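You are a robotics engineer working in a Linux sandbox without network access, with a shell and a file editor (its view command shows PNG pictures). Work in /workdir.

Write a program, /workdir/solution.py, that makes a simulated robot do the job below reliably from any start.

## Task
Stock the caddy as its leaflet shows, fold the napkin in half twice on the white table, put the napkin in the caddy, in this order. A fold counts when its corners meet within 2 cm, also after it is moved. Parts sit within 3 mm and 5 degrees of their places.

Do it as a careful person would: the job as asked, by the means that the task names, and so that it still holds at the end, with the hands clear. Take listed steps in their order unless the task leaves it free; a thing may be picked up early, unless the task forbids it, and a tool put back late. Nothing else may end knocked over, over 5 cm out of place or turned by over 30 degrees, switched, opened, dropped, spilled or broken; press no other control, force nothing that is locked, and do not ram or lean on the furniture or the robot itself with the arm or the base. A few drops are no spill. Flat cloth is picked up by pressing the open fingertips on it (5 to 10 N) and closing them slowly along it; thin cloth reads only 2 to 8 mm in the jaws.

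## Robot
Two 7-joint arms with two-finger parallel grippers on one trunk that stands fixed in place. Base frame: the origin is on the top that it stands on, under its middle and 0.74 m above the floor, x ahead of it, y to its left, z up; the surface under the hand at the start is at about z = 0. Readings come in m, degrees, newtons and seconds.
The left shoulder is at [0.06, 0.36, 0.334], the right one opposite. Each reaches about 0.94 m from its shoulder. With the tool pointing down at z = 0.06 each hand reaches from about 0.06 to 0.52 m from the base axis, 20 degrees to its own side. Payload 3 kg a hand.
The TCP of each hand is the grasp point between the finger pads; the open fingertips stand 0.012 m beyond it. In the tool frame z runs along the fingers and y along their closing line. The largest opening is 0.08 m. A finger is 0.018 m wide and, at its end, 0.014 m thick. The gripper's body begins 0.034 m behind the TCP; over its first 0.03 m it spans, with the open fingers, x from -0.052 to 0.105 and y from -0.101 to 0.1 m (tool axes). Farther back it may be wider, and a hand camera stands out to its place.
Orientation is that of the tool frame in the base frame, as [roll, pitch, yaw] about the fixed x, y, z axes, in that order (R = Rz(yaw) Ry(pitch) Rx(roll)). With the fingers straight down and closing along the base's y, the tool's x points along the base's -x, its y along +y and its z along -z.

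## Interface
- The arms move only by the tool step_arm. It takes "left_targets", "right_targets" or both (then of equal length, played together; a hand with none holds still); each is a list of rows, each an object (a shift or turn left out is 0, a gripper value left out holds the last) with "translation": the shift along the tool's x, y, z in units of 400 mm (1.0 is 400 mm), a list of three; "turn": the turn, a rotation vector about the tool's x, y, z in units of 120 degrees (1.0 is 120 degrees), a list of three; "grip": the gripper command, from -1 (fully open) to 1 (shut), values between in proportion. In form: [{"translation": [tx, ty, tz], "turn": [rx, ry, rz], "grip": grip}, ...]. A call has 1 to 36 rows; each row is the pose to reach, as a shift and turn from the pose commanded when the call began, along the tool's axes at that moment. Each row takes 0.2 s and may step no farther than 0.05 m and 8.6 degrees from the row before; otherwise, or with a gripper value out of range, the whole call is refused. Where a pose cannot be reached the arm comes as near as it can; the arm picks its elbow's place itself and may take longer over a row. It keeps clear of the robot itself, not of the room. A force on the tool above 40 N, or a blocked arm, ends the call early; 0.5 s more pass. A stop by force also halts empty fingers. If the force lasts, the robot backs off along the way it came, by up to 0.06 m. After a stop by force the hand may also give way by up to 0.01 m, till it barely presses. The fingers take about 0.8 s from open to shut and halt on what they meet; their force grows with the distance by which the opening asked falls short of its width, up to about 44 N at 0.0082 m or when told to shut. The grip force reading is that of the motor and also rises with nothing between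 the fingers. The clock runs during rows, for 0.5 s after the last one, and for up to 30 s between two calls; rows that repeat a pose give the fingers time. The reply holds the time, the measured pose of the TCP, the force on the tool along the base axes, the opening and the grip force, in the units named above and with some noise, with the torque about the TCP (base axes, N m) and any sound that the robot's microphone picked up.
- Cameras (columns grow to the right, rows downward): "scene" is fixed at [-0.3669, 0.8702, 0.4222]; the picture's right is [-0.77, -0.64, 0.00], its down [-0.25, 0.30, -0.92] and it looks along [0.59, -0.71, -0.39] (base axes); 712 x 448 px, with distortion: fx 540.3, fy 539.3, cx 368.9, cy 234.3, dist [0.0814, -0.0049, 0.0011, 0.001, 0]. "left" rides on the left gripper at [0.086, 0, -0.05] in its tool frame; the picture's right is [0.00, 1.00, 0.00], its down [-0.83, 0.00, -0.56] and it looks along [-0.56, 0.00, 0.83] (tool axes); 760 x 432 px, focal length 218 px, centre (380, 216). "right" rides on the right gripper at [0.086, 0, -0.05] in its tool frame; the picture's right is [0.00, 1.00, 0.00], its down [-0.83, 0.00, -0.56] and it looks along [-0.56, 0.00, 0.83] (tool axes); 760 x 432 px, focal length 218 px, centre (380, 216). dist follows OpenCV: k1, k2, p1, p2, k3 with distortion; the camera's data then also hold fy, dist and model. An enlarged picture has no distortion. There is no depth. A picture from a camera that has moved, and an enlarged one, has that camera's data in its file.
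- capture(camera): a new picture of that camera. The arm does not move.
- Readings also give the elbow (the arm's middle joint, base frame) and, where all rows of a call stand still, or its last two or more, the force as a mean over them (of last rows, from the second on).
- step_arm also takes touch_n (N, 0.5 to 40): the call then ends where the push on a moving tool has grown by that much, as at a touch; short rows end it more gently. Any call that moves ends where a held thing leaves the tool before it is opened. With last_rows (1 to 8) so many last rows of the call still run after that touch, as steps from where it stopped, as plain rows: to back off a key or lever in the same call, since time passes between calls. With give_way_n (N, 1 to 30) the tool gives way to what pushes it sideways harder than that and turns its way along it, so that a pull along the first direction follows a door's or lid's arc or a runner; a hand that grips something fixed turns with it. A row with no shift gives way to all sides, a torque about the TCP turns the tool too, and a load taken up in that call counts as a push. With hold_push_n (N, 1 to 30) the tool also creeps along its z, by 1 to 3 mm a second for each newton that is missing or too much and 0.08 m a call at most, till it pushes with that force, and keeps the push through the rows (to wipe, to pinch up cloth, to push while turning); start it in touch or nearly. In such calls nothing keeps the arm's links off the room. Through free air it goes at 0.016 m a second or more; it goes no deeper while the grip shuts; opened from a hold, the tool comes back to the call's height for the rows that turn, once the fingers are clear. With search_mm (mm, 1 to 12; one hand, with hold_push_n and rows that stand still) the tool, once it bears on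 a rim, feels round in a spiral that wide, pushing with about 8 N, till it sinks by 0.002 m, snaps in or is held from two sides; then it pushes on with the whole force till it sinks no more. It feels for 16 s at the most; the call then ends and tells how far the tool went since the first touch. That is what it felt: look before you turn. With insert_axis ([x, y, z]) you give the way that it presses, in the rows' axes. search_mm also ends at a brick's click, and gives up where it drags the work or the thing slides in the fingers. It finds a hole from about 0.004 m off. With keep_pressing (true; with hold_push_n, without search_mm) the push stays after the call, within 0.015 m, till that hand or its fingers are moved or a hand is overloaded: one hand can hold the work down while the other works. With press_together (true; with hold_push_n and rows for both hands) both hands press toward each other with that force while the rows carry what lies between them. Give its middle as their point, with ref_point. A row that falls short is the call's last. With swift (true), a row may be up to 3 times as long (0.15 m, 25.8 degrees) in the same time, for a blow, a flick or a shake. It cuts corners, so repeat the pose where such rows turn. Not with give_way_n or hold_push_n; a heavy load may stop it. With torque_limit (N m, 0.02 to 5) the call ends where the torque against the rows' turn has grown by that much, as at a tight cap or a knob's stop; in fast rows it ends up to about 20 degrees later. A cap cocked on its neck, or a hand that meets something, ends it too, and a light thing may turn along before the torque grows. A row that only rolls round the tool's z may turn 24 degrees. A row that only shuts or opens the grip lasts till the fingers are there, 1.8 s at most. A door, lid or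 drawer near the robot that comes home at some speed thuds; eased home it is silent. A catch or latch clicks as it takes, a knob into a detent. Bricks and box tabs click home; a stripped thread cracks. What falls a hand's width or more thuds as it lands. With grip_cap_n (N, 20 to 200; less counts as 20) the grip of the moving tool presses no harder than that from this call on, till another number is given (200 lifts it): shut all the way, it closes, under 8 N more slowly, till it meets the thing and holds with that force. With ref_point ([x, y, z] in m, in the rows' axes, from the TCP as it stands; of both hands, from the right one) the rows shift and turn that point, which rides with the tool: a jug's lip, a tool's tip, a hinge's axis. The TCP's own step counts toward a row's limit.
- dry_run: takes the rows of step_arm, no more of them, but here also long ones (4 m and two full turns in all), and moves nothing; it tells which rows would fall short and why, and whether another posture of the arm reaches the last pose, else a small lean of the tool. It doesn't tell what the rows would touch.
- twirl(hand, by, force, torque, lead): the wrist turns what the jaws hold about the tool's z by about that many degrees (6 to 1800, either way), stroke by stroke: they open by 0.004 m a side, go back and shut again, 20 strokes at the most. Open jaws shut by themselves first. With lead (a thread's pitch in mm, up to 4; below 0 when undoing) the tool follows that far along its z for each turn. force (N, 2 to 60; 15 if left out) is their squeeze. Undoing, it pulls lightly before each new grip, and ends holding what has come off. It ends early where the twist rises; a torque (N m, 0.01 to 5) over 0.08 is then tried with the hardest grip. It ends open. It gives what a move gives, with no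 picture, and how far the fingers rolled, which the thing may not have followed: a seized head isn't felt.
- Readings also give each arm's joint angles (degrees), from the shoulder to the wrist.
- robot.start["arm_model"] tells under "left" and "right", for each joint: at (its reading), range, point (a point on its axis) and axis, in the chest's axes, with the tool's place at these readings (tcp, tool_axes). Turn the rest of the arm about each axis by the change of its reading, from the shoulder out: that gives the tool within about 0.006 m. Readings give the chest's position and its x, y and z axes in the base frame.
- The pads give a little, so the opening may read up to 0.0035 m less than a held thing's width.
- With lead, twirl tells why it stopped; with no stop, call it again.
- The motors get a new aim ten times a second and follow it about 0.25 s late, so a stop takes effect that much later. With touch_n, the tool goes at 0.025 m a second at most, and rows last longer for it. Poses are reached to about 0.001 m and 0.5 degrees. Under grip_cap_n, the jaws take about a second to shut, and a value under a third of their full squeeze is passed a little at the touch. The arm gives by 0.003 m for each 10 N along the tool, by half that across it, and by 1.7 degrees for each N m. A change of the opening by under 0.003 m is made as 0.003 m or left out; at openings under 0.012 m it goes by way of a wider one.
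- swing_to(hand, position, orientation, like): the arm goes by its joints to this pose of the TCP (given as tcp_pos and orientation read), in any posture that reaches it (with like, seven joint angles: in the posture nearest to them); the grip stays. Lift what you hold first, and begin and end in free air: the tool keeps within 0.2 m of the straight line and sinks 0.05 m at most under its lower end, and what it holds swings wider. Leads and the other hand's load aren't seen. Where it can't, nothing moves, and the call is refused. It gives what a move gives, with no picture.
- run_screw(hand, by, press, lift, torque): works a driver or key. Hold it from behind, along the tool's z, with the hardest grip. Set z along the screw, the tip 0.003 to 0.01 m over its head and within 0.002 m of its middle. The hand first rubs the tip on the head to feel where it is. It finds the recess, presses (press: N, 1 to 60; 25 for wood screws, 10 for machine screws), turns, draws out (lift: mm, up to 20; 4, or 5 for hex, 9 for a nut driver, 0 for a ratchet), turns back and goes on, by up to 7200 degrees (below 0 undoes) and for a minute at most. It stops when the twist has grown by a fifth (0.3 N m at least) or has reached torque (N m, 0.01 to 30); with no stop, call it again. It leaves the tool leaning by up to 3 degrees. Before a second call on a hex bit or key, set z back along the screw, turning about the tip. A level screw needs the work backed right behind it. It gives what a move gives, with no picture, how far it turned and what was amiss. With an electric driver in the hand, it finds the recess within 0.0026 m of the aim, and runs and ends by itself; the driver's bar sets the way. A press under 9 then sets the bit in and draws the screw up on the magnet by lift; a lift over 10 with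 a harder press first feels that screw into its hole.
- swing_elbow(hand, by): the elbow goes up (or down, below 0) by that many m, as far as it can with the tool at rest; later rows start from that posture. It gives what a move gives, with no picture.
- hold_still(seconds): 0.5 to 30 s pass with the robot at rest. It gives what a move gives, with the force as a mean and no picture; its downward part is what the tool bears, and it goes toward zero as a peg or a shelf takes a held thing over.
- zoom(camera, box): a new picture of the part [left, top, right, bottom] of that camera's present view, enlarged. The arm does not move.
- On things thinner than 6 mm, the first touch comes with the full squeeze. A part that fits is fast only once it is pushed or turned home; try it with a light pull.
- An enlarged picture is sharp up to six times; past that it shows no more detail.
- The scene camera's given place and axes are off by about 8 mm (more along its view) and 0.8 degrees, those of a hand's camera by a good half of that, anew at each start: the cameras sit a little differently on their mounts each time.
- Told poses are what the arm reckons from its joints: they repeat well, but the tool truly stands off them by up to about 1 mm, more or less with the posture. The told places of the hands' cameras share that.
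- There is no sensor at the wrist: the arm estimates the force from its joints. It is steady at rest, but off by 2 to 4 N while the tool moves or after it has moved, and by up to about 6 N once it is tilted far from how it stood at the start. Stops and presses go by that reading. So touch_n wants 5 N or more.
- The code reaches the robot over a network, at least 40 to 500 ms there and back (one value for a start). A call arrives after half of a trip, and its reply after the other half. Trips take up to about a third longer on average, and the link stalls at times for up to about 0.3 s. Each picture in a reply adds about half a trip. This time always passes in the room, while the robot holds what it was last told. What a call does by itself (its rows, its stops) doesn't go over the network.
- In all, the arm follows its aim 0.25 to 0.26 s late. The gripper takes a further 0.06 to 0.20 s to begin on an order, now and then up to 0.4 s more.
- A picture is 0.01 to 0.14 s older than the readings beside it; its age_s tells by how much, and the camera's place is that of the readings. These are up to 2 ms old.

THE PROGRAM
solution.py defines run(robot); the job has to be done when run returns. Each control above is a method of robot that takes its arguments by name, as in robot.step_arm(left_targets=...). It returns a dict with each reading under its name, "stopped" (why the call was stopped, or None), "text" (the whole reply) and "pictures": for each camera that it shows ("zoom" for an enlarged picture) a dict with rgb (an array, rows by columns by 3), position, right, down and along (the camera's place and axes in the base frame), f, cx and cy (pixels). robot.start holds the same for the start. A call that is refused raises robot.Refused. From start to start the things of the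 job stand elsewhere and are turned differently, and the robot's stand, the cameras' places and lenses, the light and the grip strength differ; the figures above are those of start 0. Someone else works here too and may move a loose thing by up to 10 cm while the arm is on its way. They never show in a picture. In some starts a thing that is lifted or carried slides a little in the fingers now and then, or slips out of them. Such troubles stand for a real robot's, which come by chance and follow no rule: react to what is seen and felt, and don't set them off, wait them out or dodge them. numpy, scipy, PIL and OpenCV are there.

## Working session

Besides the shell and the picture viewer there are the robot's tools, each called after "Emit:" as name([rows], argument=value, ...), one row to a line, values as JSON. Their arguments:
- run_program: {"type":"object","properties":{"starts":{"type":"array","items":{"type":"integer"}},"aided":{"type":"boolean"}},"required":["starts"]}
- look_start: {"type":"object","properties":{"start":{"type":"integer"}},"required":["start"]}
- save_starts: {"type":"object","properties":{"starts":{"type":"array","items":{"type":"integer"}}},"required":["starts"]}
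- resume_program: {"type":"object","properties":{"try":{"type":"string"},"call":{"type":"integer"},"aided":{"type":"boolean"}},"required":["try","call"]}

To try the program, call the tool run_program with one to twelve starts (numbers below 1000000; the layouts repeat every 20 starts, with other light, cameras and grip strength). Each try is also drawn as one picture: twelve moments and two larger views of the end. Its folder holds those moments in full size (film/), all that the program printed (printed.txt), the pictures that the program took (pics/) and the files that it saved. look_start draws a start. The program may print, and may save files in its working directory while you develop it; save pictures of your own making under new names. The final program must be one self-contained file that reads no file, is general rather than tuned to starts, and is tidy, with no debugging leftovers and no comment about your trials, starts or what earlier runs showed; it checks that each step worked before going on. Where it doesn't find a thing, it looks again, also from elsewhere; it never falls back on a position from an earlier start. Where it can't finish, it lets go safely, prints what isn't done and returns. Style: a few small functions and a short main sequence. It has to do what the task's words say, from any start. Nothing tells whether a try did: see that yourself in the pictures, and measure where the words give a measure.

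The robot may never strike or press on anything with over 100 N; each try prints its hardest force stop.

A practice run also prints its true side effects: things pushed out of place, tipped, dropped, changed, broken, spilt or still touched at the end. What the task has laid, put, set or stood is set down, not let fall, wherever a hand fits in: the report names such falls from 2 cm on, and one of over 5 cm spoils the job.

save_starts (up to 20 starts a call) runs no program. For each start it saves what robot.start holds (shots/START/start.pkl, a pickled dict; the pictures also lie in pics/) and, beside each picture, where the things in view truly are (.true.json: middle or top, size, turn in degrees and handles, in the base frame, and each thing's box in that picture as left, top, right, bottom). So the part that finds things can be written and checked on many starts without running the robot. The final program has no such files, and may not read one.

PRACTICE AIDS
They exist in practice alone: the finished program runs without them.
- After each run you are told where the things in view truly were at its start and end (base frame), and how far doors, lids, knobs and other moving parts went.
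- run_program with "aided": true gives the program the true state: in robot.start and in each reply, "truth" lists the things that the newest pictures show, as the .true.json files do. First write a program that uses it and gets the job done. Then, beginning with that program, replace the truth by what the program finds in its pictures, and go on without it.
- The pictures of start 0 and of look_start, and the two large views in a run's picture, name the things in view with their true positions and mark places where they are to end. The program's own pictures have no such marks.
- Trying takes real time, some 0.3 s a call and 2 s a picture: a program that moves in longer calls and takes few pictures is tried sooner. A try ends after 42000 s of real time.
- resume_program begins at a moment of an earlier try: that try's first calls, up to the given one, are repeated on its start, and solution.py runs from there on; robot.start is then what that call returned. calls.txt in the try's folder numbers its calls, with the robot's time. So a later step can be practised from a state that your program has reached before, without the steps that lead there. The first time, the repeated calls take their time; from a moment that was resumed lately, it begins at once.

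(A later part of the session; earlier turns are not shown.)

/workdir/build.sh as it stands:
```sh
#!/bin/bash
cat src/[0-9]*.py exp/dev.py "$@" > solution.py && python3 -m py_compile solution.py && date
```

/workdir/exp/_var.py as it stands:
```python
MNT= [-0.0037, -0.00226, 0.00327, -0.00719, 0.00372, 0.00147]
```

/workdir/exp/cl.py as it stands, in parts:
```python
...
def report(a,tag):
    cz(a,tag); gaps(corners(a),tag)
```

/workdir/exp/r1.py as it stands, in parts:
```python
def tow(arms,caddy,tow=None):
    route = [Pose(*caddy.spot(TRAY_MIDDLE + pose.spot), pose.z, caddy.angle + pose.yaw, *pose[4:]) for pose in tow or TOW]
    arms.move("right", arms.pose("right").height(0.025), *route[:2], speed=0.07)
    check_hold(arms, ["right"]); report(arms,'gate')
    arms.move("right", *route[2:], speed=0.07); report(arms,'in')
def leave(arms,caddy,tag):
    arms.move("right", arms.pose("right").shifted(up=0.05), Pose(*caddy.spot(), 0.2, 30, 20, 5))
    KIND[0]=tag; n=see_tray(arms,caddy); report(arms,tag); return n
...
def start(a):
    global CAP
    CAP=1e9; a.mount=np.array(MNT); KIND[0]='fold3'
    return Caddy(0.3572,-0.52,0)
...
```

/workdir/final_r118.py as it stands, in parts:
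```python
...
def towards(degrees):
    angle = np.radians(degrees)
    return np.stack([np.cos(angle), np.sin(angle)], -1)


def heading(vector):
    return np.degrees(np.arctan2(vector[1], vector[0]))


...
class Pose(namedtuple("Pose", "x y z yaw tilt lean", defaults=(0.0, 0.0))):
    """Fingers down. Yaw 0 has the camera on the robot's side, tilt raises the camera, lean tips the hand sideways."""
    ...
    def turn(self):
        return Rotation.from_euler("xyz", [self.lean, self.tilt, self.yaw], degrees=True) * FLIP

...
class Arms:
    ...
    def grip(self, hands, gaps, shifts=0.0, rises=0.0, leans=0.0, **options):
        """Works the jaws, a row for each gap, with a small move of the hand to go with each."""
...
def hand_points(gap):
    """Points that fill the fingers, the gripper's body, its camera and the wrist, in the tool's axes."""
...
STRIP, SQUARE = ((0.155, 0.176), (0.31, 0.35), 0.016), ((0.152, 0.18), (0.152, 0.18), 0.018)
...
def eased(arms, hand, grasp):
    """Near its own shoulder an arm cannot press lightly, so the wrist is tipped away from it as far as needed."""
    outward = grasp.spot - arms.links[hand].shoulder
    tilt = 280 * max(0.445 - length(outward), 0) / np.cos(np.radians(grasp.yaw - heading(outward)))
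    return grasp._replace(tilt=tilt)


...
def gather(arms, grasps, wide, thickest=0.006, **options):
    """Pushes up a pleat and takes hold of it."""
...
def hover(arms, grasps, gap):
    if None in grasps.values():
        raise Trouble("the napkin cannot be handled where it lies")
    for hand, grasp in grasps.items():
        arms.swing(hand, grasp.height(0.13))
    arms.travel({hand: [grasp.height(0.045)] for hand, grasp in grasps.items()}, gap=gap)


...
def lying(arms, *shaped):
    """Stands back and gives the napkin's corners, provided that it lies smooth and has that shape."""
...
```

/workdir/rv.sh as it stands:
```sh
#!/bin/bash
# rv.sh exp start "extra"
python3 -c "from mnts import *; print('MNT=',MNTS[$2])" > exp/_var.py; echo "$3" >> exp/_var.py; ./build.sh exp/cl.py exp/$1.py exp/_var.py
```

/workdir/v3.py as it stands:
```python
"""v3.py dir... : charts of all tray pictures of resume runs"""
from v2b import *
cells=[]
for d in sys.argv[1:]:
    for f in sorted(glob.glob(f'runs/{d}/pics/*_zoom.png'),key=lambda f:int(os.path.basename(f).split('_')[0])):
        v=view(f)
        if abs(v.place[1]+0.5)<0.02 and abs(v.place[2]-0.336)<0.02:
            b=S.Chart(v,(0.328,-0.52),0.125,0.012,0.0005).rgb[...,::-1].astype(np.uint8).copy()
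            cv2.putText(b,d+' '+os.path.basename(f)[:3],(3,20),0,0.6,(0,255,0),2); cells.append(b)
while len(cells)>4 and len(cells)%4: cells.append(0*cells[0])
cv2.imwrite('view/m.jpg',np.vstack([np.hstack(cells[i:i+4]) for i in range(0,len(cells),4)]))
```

```bash
cd /workdir; sed '/^def reverse/,$d' exp/r1.py > exp/r2.py; cat >> exp/r2.py <<'E'
def main(arms):
    caddy=start(arms)
    corners = lying(arms, *SQUARE); tip = corners[0]; inward = heading(corners.mean(0) - tip)
    grasps = {"right": eased(arms, "right", Pose(*(tip + DEPTH * towards(inward)+OFF*towards(inward+90)), 0, inward+TURN))}
    hover(arms, grasps, W); gather(arms, grasps, W, 0.014)
    report(arms,'pinch'); tow(arms,caddy)
    arms.grip(["right"], [0.02, 0.04], rises=[0.001, 0.003]); leave(arms,caddy,'tray')
E
./rv.sh r2 121 "DEPTH=0.023;W=0.046;OFF=0;TURN=0"
```

```text
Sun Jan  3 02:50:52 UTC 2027
```

Emit:
resume_program(try="118_start121", call=309, aided=true)

```text
start 121: the program ran to its end; ended at 617 s after 13 calls; force stops 0; side effects: none; picture: runs/120_start121/film.png
truly, at the start (base frame, m): white salt shaker middle [0.402, -0.447, 0.04], turned 90.0 degrees; black pepper shaker middle [0.402, -0.52, 0.04], turned 90.0 degrees; hot sauce bottle middle [0.402, -0.593, 0.064], turned -90.0 degrees; honey pot middle [0.328, -0.56, 0.031], turned 90.0 degrees; honey pot lid middle [0.328, -0.48, 0.021], turned 90.0 degrees; steel shaker cap middle [0.254, -0.447, 0.014], turned 90.0 degrees; steel shaker cap middle [0.254, -0.52, 0.014], turned 90.0 degrees; black sauce cap middle [0.254, -0.593, 0.015], turned 90.0 degrees; napkin middle [0.411, -0.239, 0.024], its own corners [[0.364, -0.354, 0.004], [0.411, -0.261, 0.001], [0.502, -0.132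, 0.001], [0.342, -0.228, 0.006]], 22% lying open; white table top [0.365, -0.085, 0.0], turned -90.0 degrees; caddy top [0.328, -0.52, 0.006], turned -90.0 degrees; wooden table caddy middle [0.357, -0.52, 0.011], turned -90.0 degrees; leaflet middle [0.632, 0.268, 0.133], turned -95.0 degrees
truly, at the end (base frame, m): white salt shaker middle [0.478, -0.432, 0.04], turned 90.0 degrees; black pepper shaker middle [0.478, -0.492, 0.04], turned 89.0 degrees; hot sauce bottle middle [0.478, -0.549, 0.064], turned -90.0 degrees; honey pot middle [0.478, -0.608, 0.031], turned 91.0 degrees; honey pot lid middle [0.479, -0.608, 0.065], turned 91.0 degrees; steel shaker cap middle [0.478, -0.432, 0.072], turned 89.0 degrees; steel shaker cap middle [0.478, -0.492, 0.072], turned 90.0 degrees; black sauce cap middle [0.478, -0.549, 0.115], turned 91.0 degrees; napkin middle [0.313, -0.512, 0.009], its own corners [[0.366, -0.424, 0.02], [0.366, -0.416, 0.013], [0.369, -0.417, 0.013], [0.37, -0.416, 0.013]], 26% lying open; white table top [0.365, -0.085, 0.0], turned -90.0 degrees; caddy top [0.328, -0.52, 0.006], turned -90.0 degrees; wooden table caddy middle [0.357, -0.52, 0.011], turned -90.0 degrees; blue shorts middle [0.334, 0.352, 0.04], its own corners (two of the hem, then the upper outer ends) [[0.391, 0.168, 0.034], [0.407, 0.186, 0.042], [0.487, 0.3, 0.033], [0.487, 0.289, 0.042]], the middle of its top edge [0.495, 0.48, 0.048], 33% lying open; folded beige shorts middle [0.346, 0.325, 0.024], turned -89.0 degrees; folded grey shorts middle [0.338, 0.322, 0.008], turned -91.0 degrees; leaflet middle [0.632, 0.268, 0.133], turned -95.0 degrees
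```

```bash
cd /workdir; grep -v '^\.$' runs/120_start121/printed.txt | cut -c1-160
```

```text
   T fold3 [[171, 158], [175, 166], [173, 164], [170, 161]] z [17  6  5  3] open 0.27 top 0.017
   shape [164, 169, 168, 171] [8, 5, 1, 6] 8 dg 8
   pinch ('right', [11, 31], 80, 16, 0.0019, 38) 601
   pinch [[163,153],[165,161],[165,161],[164,158]] [15  7  6  4] 0.025
   GAPS pinch {'01': 11, '02': 12, '03': 12, '12': 1, '13': 4, '23': 3}
   gate [[-33,-7],[-32,1],[-31,1],[-32,-2]] [15  7  7  5] 0.053
   GAPS gate {'01': 11, '02': 11, '03': 11, '12': 1, '13': 3, '23': 3}
   in [[-197,-213],[-193,-206],[-190,-209],[-189,-208]] [20 13 13 13] 0.026
   GAPS in {'01': 10, '02': 11, '03': 11, '12': 4, '13': 4, '23': 1}
   T tray [[-196, -212], [-191, -206], [-190, -209], [-188, -209]] z [20 13 13 13] open 0.26 top 0.03
   tray [[-196,-212],[-191,-206],[-190,-209],[-188,-209]] [20 13 13 13] 0.03
   GAPS tray {'01': 10, '02': 10, '03': 11, '12': 3, '13': 4, '23': 1}
real 115.59420347213745 02:53:09
                                                                                                                                                                
```

```bash
cd /workdir && python3 v3.py 118_start121 120_start121
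```

```text
(no output)
```

View /workdir/view/m.jpg

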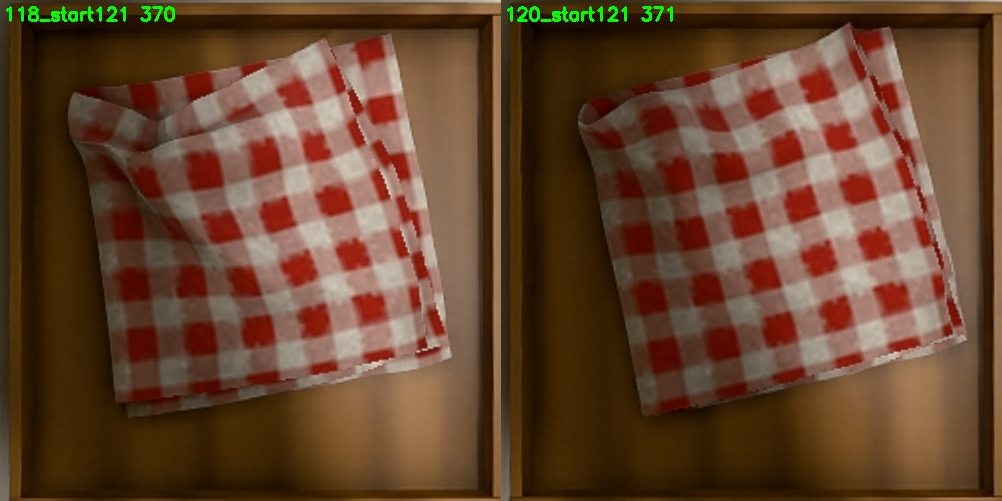

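```bash
cd /workdir; ./rv.sh r2 121 "DEPTH=0.016;W=0.04;OFF=0;TURN=0"
```

```text
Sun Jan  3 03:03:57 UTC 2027
```

Emit:
resume_program(try="118_start121", call=309, aided=true)

```text
start 121: the program ran to its end; ended at 617 s after 13 calls; force stops 0; side effects: none; picture: runs/121_start121/film.png
truly, at the start (base frame, m): white salt shaker middle [0.402, -0.447, 0.04], turned 90.0 degrees; black pepper shaker middle [0.402, -0.52, 0.04], turned 90.0 degrees; hot sauce bottle middle [0.402, -0.593, 0.064], turned -90.0 degrees; honey pot middle [0.328, -0.56, 0.031], turned 90.0 degrees; honey pot lid middle [0.328, -0.48, 0.021], turned 90.0 degrees; steel shaker cap middle [0.254, -0.447, 0.014], turned 90.0 degrees; steel shaker cap middle [0.254, -0.52, 0.014], turned 90.0 degrees; black sauce cap middle [0.254, -0.593, 0.015], turned 90.0 degrees; napkin middle [0.411, -0.239, 0.024], its own corners [[0.364, -0.354, 0.004], [0.411, -0.261, 0.001], [0.502, -0.132, 0.001], [0.342, -0.228, 0.006]], 22% lying open; white table top [0.365, -0.085, 0.0], turned -90.0 degrees; caddy top [0.328, -0.52, 0.006], turned -90.0 degrees; wooden table caddy middle [0.357, -0.52, 0.011], turned -90.0 degrees; leaflet middle [0.632, 0.268, 0.133], turned -95.0 degrees
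truly, at the end (base frame, m): white salt shaker middle [0.478, -0.432, 0.04], turned 90.0 degrees; black pepper shaker middle [0.478, -0.492, 0.04], turned 89.0 degrees; hot sauce bottle middle [0.478, -0.549, 0.064], turned -90.0 degrees; honey pot middle [0.478, -0.608, 0.031], turned 91.0 degrees; honey pot lid middle [0.479, -0.608, 0.065], turned 91.0 degrees; steel shaker cap middle [0.478, -0.432, 0.072], turned 89.0 degrees; steel shaker cap middle [0.478, -0.492, 0.072], turned 90.0 degrees; black sauce cap middle [0.478, -0.549, 0.115], turned 91.0 degrees; napkin middle [0.327, -0.515, 0.009], its own corners [[0.393, -0.432, 0.02], [0.394, -0.425, 0.013], [0.394, -0.426, 0.012], [0.393, -0.425, 0.011]], 26% lying open; white table top [0.365, -0.085, 0.0], turned -90.0 degrees; caddy top [0.328, -0.52, 0.006], turned -90.0 degrees; wooden table caddy middle [0.357, -0.52, 0.011], turned -90.0 degrees; blue shorts middle [0.334, 0.352, 0.04], its own corners (two of the hem, then the upper outer ends) [[0.391, 0.168, 0.034], [0.407, 0.186, 0.042], [0.487, 0.3, 0.033], [0.487, 0.289, 0.042]], the middle of its top edge [0.495, 0.48, 0.048], 33% lying open; folded beige shorts middle [0.346, 0.325, 0.024], turned -89.0 degrees; folded grey shorts middle [0.338, 0.322, 0.008], turned -91.0 degrees; leaflet middle [0.632, 0.268, 0.133], turned -95.0 degrees
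```

```bash
cd /workdir; grep -v '^\.$' runs/121_start121/printed.txt | cut -c1-160; python3 v3.py 120_start121 121_start121
```

```text
   T fold3 [[171, 158], [175, 166], [173, 164], [170, 161]] z [17  6  5  3] open 0.27 top 0.017
   shape [164, 169, 168, 171] [8, 5, 1, 6] 8 dg 8
   pinch ('right', [7, 26], 81, 18, 0.0019, 40) 601
   pinch [[166,145],[170,154],[168,154],[166,151]] [15  6  5  3] 0.024
   GAPS pinch {'01': 13, '02': 13, '03': 13, '12': 1, '13': 5, '23': 4}
   gate [[-8,-21],[-6,-12],[-6,-12],[-9,-15]] [15  7  6  4] 0.053
   GAPS gate {'01': 12, '02': 12, '03': 12, '12': 1, '13': 5, '23': 4}
   in [[-181,-236],[-176,-231],[-176,-232],[-176,-231]] [20 13 12 11] 0.029
   GAPS in {'01': 9, '02': 10, '03': 11, '12': 1, '13': 2, '23': 1}
   T tray [[-181, -236], [-176, -231], [-176, -232], [-176, -231]] z [20 13 12 11] open 0.26 top 0.026
   tray [[-181,-236],[-176,-231],[-176,-232],[-176,-231]] [20 13 12 11] 0.026
   GAPS tray {'01': 9, '02': 10, '03': 11, '12': 1, '13': 2, '23': 1}
real 122.95471739768982 03:06:14
                                                                                                                                                                
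```

View /workdir/view/m.jpg

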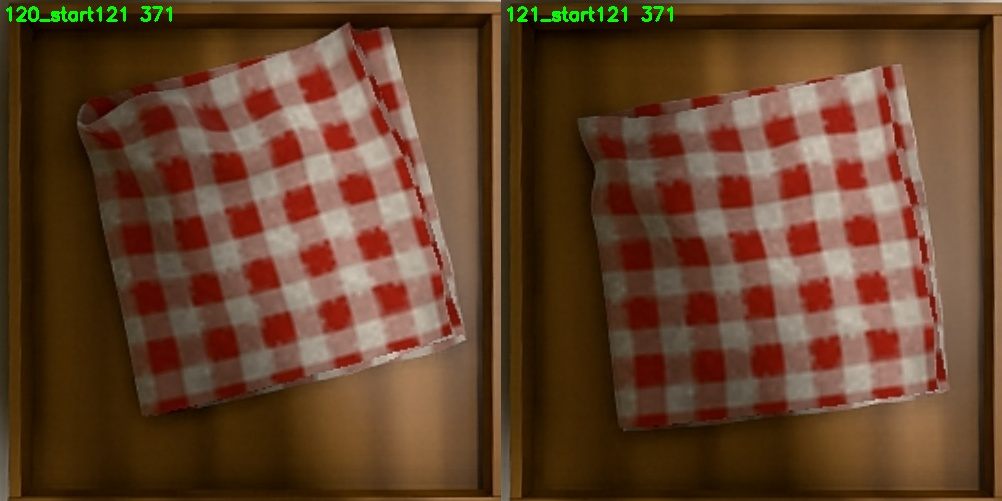

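```bash
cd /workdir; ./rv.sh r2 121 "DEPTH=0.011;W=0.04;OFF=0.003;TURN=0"
```

```text
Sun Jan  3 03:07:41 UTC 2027
```

Emit:
resume_program(try="118_start121", call=309, aided=true)

```text
start 121: the program ran to its end; ended at 621 s after 13 calls; force stops 0; side effects: none; picture: runs/122_start121/film.png
truly, at the start (base frame, m): white salt shaker middle [0.402, -0.447, 0.04], turned 90.0 degrees; black pepper shaker middle [0.402, -0.52, 0.04], turned 90.0 degrees; hot sauce bottle middle [0.402, -0.593, 0.064], turned -90.0 degrees; honey pot middle [0.328, -0.56, 0.031], turned 90.0 degrees; honey pot lid middle [0.328, -0.48, 0.021], turned 90.0 degrees; steel shaker cap middle [0.254, -0.447, 0.014], turned 90.0 degrees; steel shaker cap middle [0.254, -0.52, 0.014], turned 90.0 degrees; black sauce cap middle [0.254, -0.593, 0.015], turned 90.0 degrees; napkin middle [0.411, -0.239, 0.024], its own corners [[0.364, -0.354, 0.004], [0.411, -0.261, 0.001], [0.502, -0.132, 0.001], [0.342, -0.228, 0.006]], 22% lying open; white table top [0.365, -0.085, 0.0], turned -90.0 degrees; caddy top [0.328, -0.52, 0.006], turned -90.0 degrees; wooden table caddy middle [0.357, -0.52, 0.011], turned -90.0 degrees; leaflet middle [0.632, 0.268, 0.133], turned -95.0 degrees
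truly, at the end (base frame, m): white salt shaker middle [0.478, -0.432, 0.04], turned 90.0 degrees; black pepper shaker middle [0.478, -0.492, 0.04], turned 89.0 degrees; hot sauce bottle middle [0.478, -0.549, 0.064], turned -90.0 degrees; honey pot middle [0.478, -0.608, 0.031], turned 91.0 degrees; honey pot lid middle [0.479, -0.608, 0.065], turned 91.0 degrees; steel shaker cap middle [0.478, -0.432, 0.072], turned 89.0 degrees; steel shaker cap middle [0.478, -0.492, 0.072], turned 90.0 degrees; black sauce cap middle [0.478, -0.549, 0.115], turned 91.0 degrees; napkin middle [0.327, -0.5, 0.009], its own corners [[0.381, -0.413, 0.025], [0.38, -0.406, 0.024], [0.38, -0.407, 0.021], [0.379, -0.406, 0.021]], 26% lying open; white table top [0.365, -0.085, 0.0], turned -90.0 degrees; caddy top [0.328, -0.52, 0.006], turned -90.0 degrees; wooden table caddy middle [0.357, -0.52, 0.011], turned -90.0 degrees; blue shorts middle [0.334, 0.352, 0.04], its own corners (two of the hem, then the upper outer ends) [[0.391, 0.168, 0.034], [0.407, 0.186, 0.042], [0.487, 0.3, 0.033], [0.487, 0.289, 0.042]], the middle of its top edge [0.495, 0.48, 0.048], 33% lying open; folded beige shorts middle [0.346, 0.325, 0.024], turned -89.0 degrees; folded grey shorts middle [0.338, 0.322, 0.008], turned -91.0 degrees; leaflet middle [0.632, 0.268, 0.133], turned -95.0 degrees
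```

```bash
cd /workdir; grep -v '^\.$' runs/122_start121/printed.txt | cut -c1-160; python3 v3.py 121_start121 122_start121
```

```text
   T fold3 [[171, 158], [175, 166], [173, 164], [170, 161]] z [17  6  5  3] open 0.27 top 0.017
   shape [164, 169, 168, 171] [8, 5, 1, 6] 8 dg 8
   pinch ('right', [0, 25], 81, 20, 0.0016, 39) 605
   pinch [[170,155],[172,164],[170,163],[168,160]] [16  7  5  3] 0.019
   GAPS pinch {'01': 12, '02': 13, '03': 13, '12': 2, '13': 6, '23': 3}
   gate [[-7,-10],[-4,0],[-6,0],[-7,-4]] [17  7  5  4] 0.054
   GAPS gate {'01': 14, '02': 15, '03': 14, '12': 3, '13': 6, '23': 4}
   in [[-178,-214],[-174,-208],[-175,-208],[-175,-207]] [25 24 21 21] 0.029
   GAPS in {'01': 7, '02': 7, '03': 8, '12': 3, '13': 3, '23': 1}
   T tray [[-178, -214], [-174, -208], [-175, -208], [-175, -207]] z [25 24 21 21] open 0.26 top 0.025
   tray [[-178,-214],[-174,-208],[-175,-208],[-175,-207]] [25 24 21 21] 0.025
   GAPS tray {'01': 7, '02': 7, '03': 8, '12': 3, '13': 3, '23': 1}
real 133.83923602104187 03:10:06
                                                                                                                                                                
```

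View /workdir/view/m.jpg

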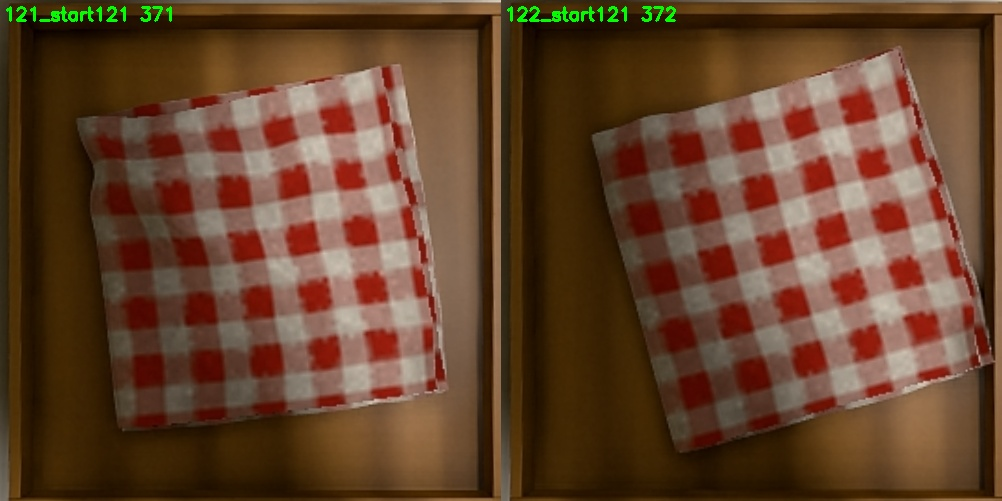

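```bash
cd /workdir; sed -n '/^def hand_points/,/^def [a-z_]*(.*):$/p' src/40_stock.py; sed -n '/^def clearance/,/^def [a-z_]*(.*):$/p' src/40_stock.py; python3 - <<'E'
from final_r118 import *
for p in [Pose(0.274,-0.596,0.028,50,20,5),Pose(0.266,-0.602,0.028,50,20,5),Pose(0.266,-0.602,0.028,50,20,10),Pose(0.266,-0.602,0.028,50,25,8),Pose(0.324,-0.582,0.04,60,20,0)]:
    for g in (0.03,0.04):
        q=p.place+p.turn.apply(hand_points(g)); low=q[q[:,2]<0.024]
        print(p,g,'min y %.3f'%q[:,1].min(),q[q[:,1].argmin()].round(3),'tips y %.3f x %.3f z %.4f'%(low[:,1].min(),low[:,0].min(),low[:,2].min()) if len(low) else '')
E
```

```text
def hand_points(gap):
    """Points that fill the fingers, the gripper's body, its camera and the wrist, in the tool's axes."""
    boxes = [((-0.009, 0.009), (gap / 2, gap / 2 + 0.014), (-0.01, 0.012)),
             ((-0.01, 0.01), (gap / 2, gap / 2 + 0.03), (-0.034, -0.015)),
             ((-0.03, 0.03), (0, 0.101), (-0.1, -0.034)),
             ((-0.055, -0.03), (0, 0.016), (-0.08, -0.045)),
             ((0.075, 0.11), (0, 0.016), (-0.08, -0.045)),
             ((0.03, 0.11), (0, 0.016), (-0.1, -0.07)),
             ((-0.05, 0.05), (0, 0.05), (-0.28, -0.27))]
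    half = np.array([point for box in boxes
                     for point in product(*(np.linspace(*span, int(np.ptp(span) / 0.012) + 2) for span in box))])
    return np.vstack([half, half * (1, -1, 1)])


def clearance(pose, hand, caddy, standing):
def clearance(pose, hand, caddy, standing):
    """The hand's room from the caddy and the parts. On the outer side it has to keep close over the caddy."""
    points = pose.place + pose.turn.apply(hand)
    spots, heights = points[:, :2], points[:, 2]
    frame = np.max([caddy.beyond(spots), -caddy.beyond(spots, TRAY_SIZE, TRAY_MIDDLE), heights - CADDY_TOP], 0)
    room = [frame.min(), spots[:, 1].min() - caddy.corners[:, 1].min() + 0.045]
    for part, foot in standing.items():
        away, over = length(spots - foot[:2]), heights - foot[2]
        if length(pose.spot - foot[:2]) > 0.01:
            room += [np.maximum(away - part.radius, over - 0.65 * part.height).min(),
                     np.maximum(away - max(part.mark.radii) - 0.002, over - part.height).min()]
    return min(room)


def socket_depth(part):
Pose(x=0.274, y=-0.596, z=0.028, yaw=50, tilt=20, lean=5) 0.03 min y -0.678 [ 0.341 -0.678  0.062] tips y -0.624 x 0.244 z 0.0113
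Pose(x=0.274, y=-0.596, z=0.028, yaw=50, tilt=20, lean=5) 0.04 min y -0.678 [ 0.341 -0.678  0.062] tips y -0.627 x 0.240 z 0.0109
Pose(x=0.266, y=-0.602, z=0.028, yaw=50, tilt=20, lean=5) 0.03 min y -0.684 [ 0.333 -0.684  0.062] tips y -0.630 x 0.236 z 0.0113
Pose(x=0.266, y=-0.602, z=0.028, yaw=50, tilt=20, lean=5) 0.04 min y -0.684 [ 0.333 -0.684  0.062] tips y -0.633 x 0.232 z 0.0109
Pose(x=0.266, y=-0.602, z=0.028, yaw=50, tilt=20, lean=10) 0.03 min y -0.687 [ 0.332 -0.687  0.053] tips y -0.630 x 0.241 z 0.0091
Pose(x=0.266, y=-0.602, z=0.028, yaw=50, tilt=20, lean=10) 0.04 min y -0.687 [ 0.332 -0.687  0.053] tips y -0.633 x 0.237 z 0.0083
Pose(x=0.266, y=-0.602, z=0.028, yaw=50, tilt=25, lean=8) 0.03 min y -0.684 [ 0.334 -0.684  0.058] tips y -0.631 x 0.240 z 0.0098
Pose(x=0.266, y=-0.602, z=0.028, yaw=50, tilt=25, lean=8) 0.04 min y -0.684 [ 0.334 -0.684  0.058] tips y -0.634 x 0.237 z 0.0091
Pose(x=0.324, y=-0.582, z=0.04, yaw=60, tilt=20, lean=0) 0.03 min y -0.666 [ 0.294 -0.666  0.12 ] 
Pose(x=0.324, y=-0.582, z=0.04, yaw=60, tilt=20, lean=0) 0.04 min y -0.666 [ 0.294 -0.666  0.12 ] 
```

```bash
cd /workdir && ls src && wc -l src/* && cat b3.py && cat sub.py && cat final.sh
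```

```text
10_motion.py
20_sight.py
30_parts.py
35_partsight.py
40_stock.py
50_clothsight.py
60_cloth.py
90_main.py
  238 src/10_motion.py
   79 src/20_sight.py
   53 src/30_parts.py
  122 src/35_partsight.py
  246 src/40_stock.py
   94 src/50_clothsight.py
  526 src/60_cloth.py
   79 src/90_main.py
 1437 total
import pickle
from v2b import *
from final_r118 import *
ds=pickle.load(open('ds.pkl','rb')); caddy=Caddy(0.3572,-0.52,0)
def tray(f):
    middle = caddy.spot(TRAY_MIDDLE)
    chart = Chart(view(f), middle, 0.2, TRAY_FLOOR + 0.004, 0.002)
    return Napkin(chart, caddy.beyond(chart.grid, np.array([0.16, 0.34]), (0.172, 0)) > 0, 0.18)
def bench_(f): return Napkin(Chart(view(f), BENCH, 0.3, 0.002))
def top_corner(n,corners,red):
    k=0; tip=corners[k-2]; out=heading(tip-corners[k])
    mid=tip-0.068*towards(out); w=np.exp(-(length(n.spots-mid)/0.03)**2)*(length(n.spots-mid)<0.04)
    sh=(n.shade-np.average(n.shade,weights=w))*w; keep=w>0
    normals,offs,ph=[],[],[]
    for side in (-45,45):
        ns=towards(out+side+np.arange(-20,21,1.))
        waves=-sh[keep]@np.exp(2j*np.pi/CHECKS*(n.spots[keep]-mid)@ns.T)
        b=np.abs(waves).argmax(); line=np.angle(waves[b])/(2*np.pi)*CHECKS
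        edge=(tip-mid)@ns[b]
        normals.append(ns[b]); offs.append(wrapped(line+(0.029 if red else 0.015),edge-0.005,CHECKS)); ph.append(offs[-1]-edge)
    return mid+np.linalg.solve(normals,offs),np.array(normals),tip,ph
def mx(c,k=3): return 1e3*cdist(c[:,:k],c[:,:k]).max()
if __name__=='__main__':
  ims=[]
  for d in ds[1:]:
    n=bench_(d['flat'][0]); q=n.frame(AHEAD); red=not n.red_edged(*q[1:3]); ok=n.red_edged(*q[1:3])==n.red_edged(*q[2:])
    s=d['name'].ljust(13)+f' red {int(red)} ok {int(ok)}'
    for kind in ('pre','tray'):
        f,c=d[kind]; n=tray(f) if kind=='tray' else bench_(f); q=n.frame(0 if kind=='tray' else AHEAD)
        T,N,tip,ph=top_corner(n,q,red)
        rel=(n.outline-T)@N.T; near=rel[(rel>-0.025).all(1)]
        s+=f' | {kind} len {1e3*length(q[2:].mean(0)-q[:2].mean(0)):.0f} {1e3*length(q[1:3].mean(0)-q[[0,3]].mean(0)):.0f} k{q[:,1].argmin()} ext {np.round(1e3*near.max(0)).astype(int)} {1e3*length(np.maximum(near.max(0),0)):.0f}'+(f' TRUE {mx(c):.0f} xy {mx(c,2):.0f}' if c is not None else '')
        if kind=='tray':
            ch=Chart(view(f),tip-0.02,0.06,0.01,0.0005); im=ch.rgb[...,::-1].astype(np.uint8).copy()
            cv2.circle(im,tuple(map(int,((T-ch.origin)/ch.step)[::-1])),4,(0,255,0),1); cv2.putText(im,d['name'][9:]+' %.0f'%mx(c),(3,18),0,0.6,(0,255,0),2); ims.append(im)
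    print(s)
  while len(ims)%8: ims.append(0*ims[0])
  cv2.imwrite('view/m.jpg',np.vstack([np.hstack(ims[i:i+8]) for i in range(0,len(ims),8)]))
def sub(f,a,b):
    s=open(f).read(); assert s.count(a)==1,(f,a,s.count(a)); open(f,'w').write(s.replace(a,b))
def subf(f,name,new):
    import re
    s=open(f).read(); a=s.index('def '+name+'('); m=re.search(r'\n\n\n(?=\S)',s[a:]); b=a+m.start() if m else len(s)
    open(f,'w').write(s[:a]+new.strip('\n')+(s[b:] if m else '\n'))
#!/bin/bash
cat src/[0-9]*.py | grep -v '#DEBUG' > solution.py && python3 -m py_compile solution.py && python3 names.py solution.py; wc -l solution.py; awk 'length>120' solution.py; date
```

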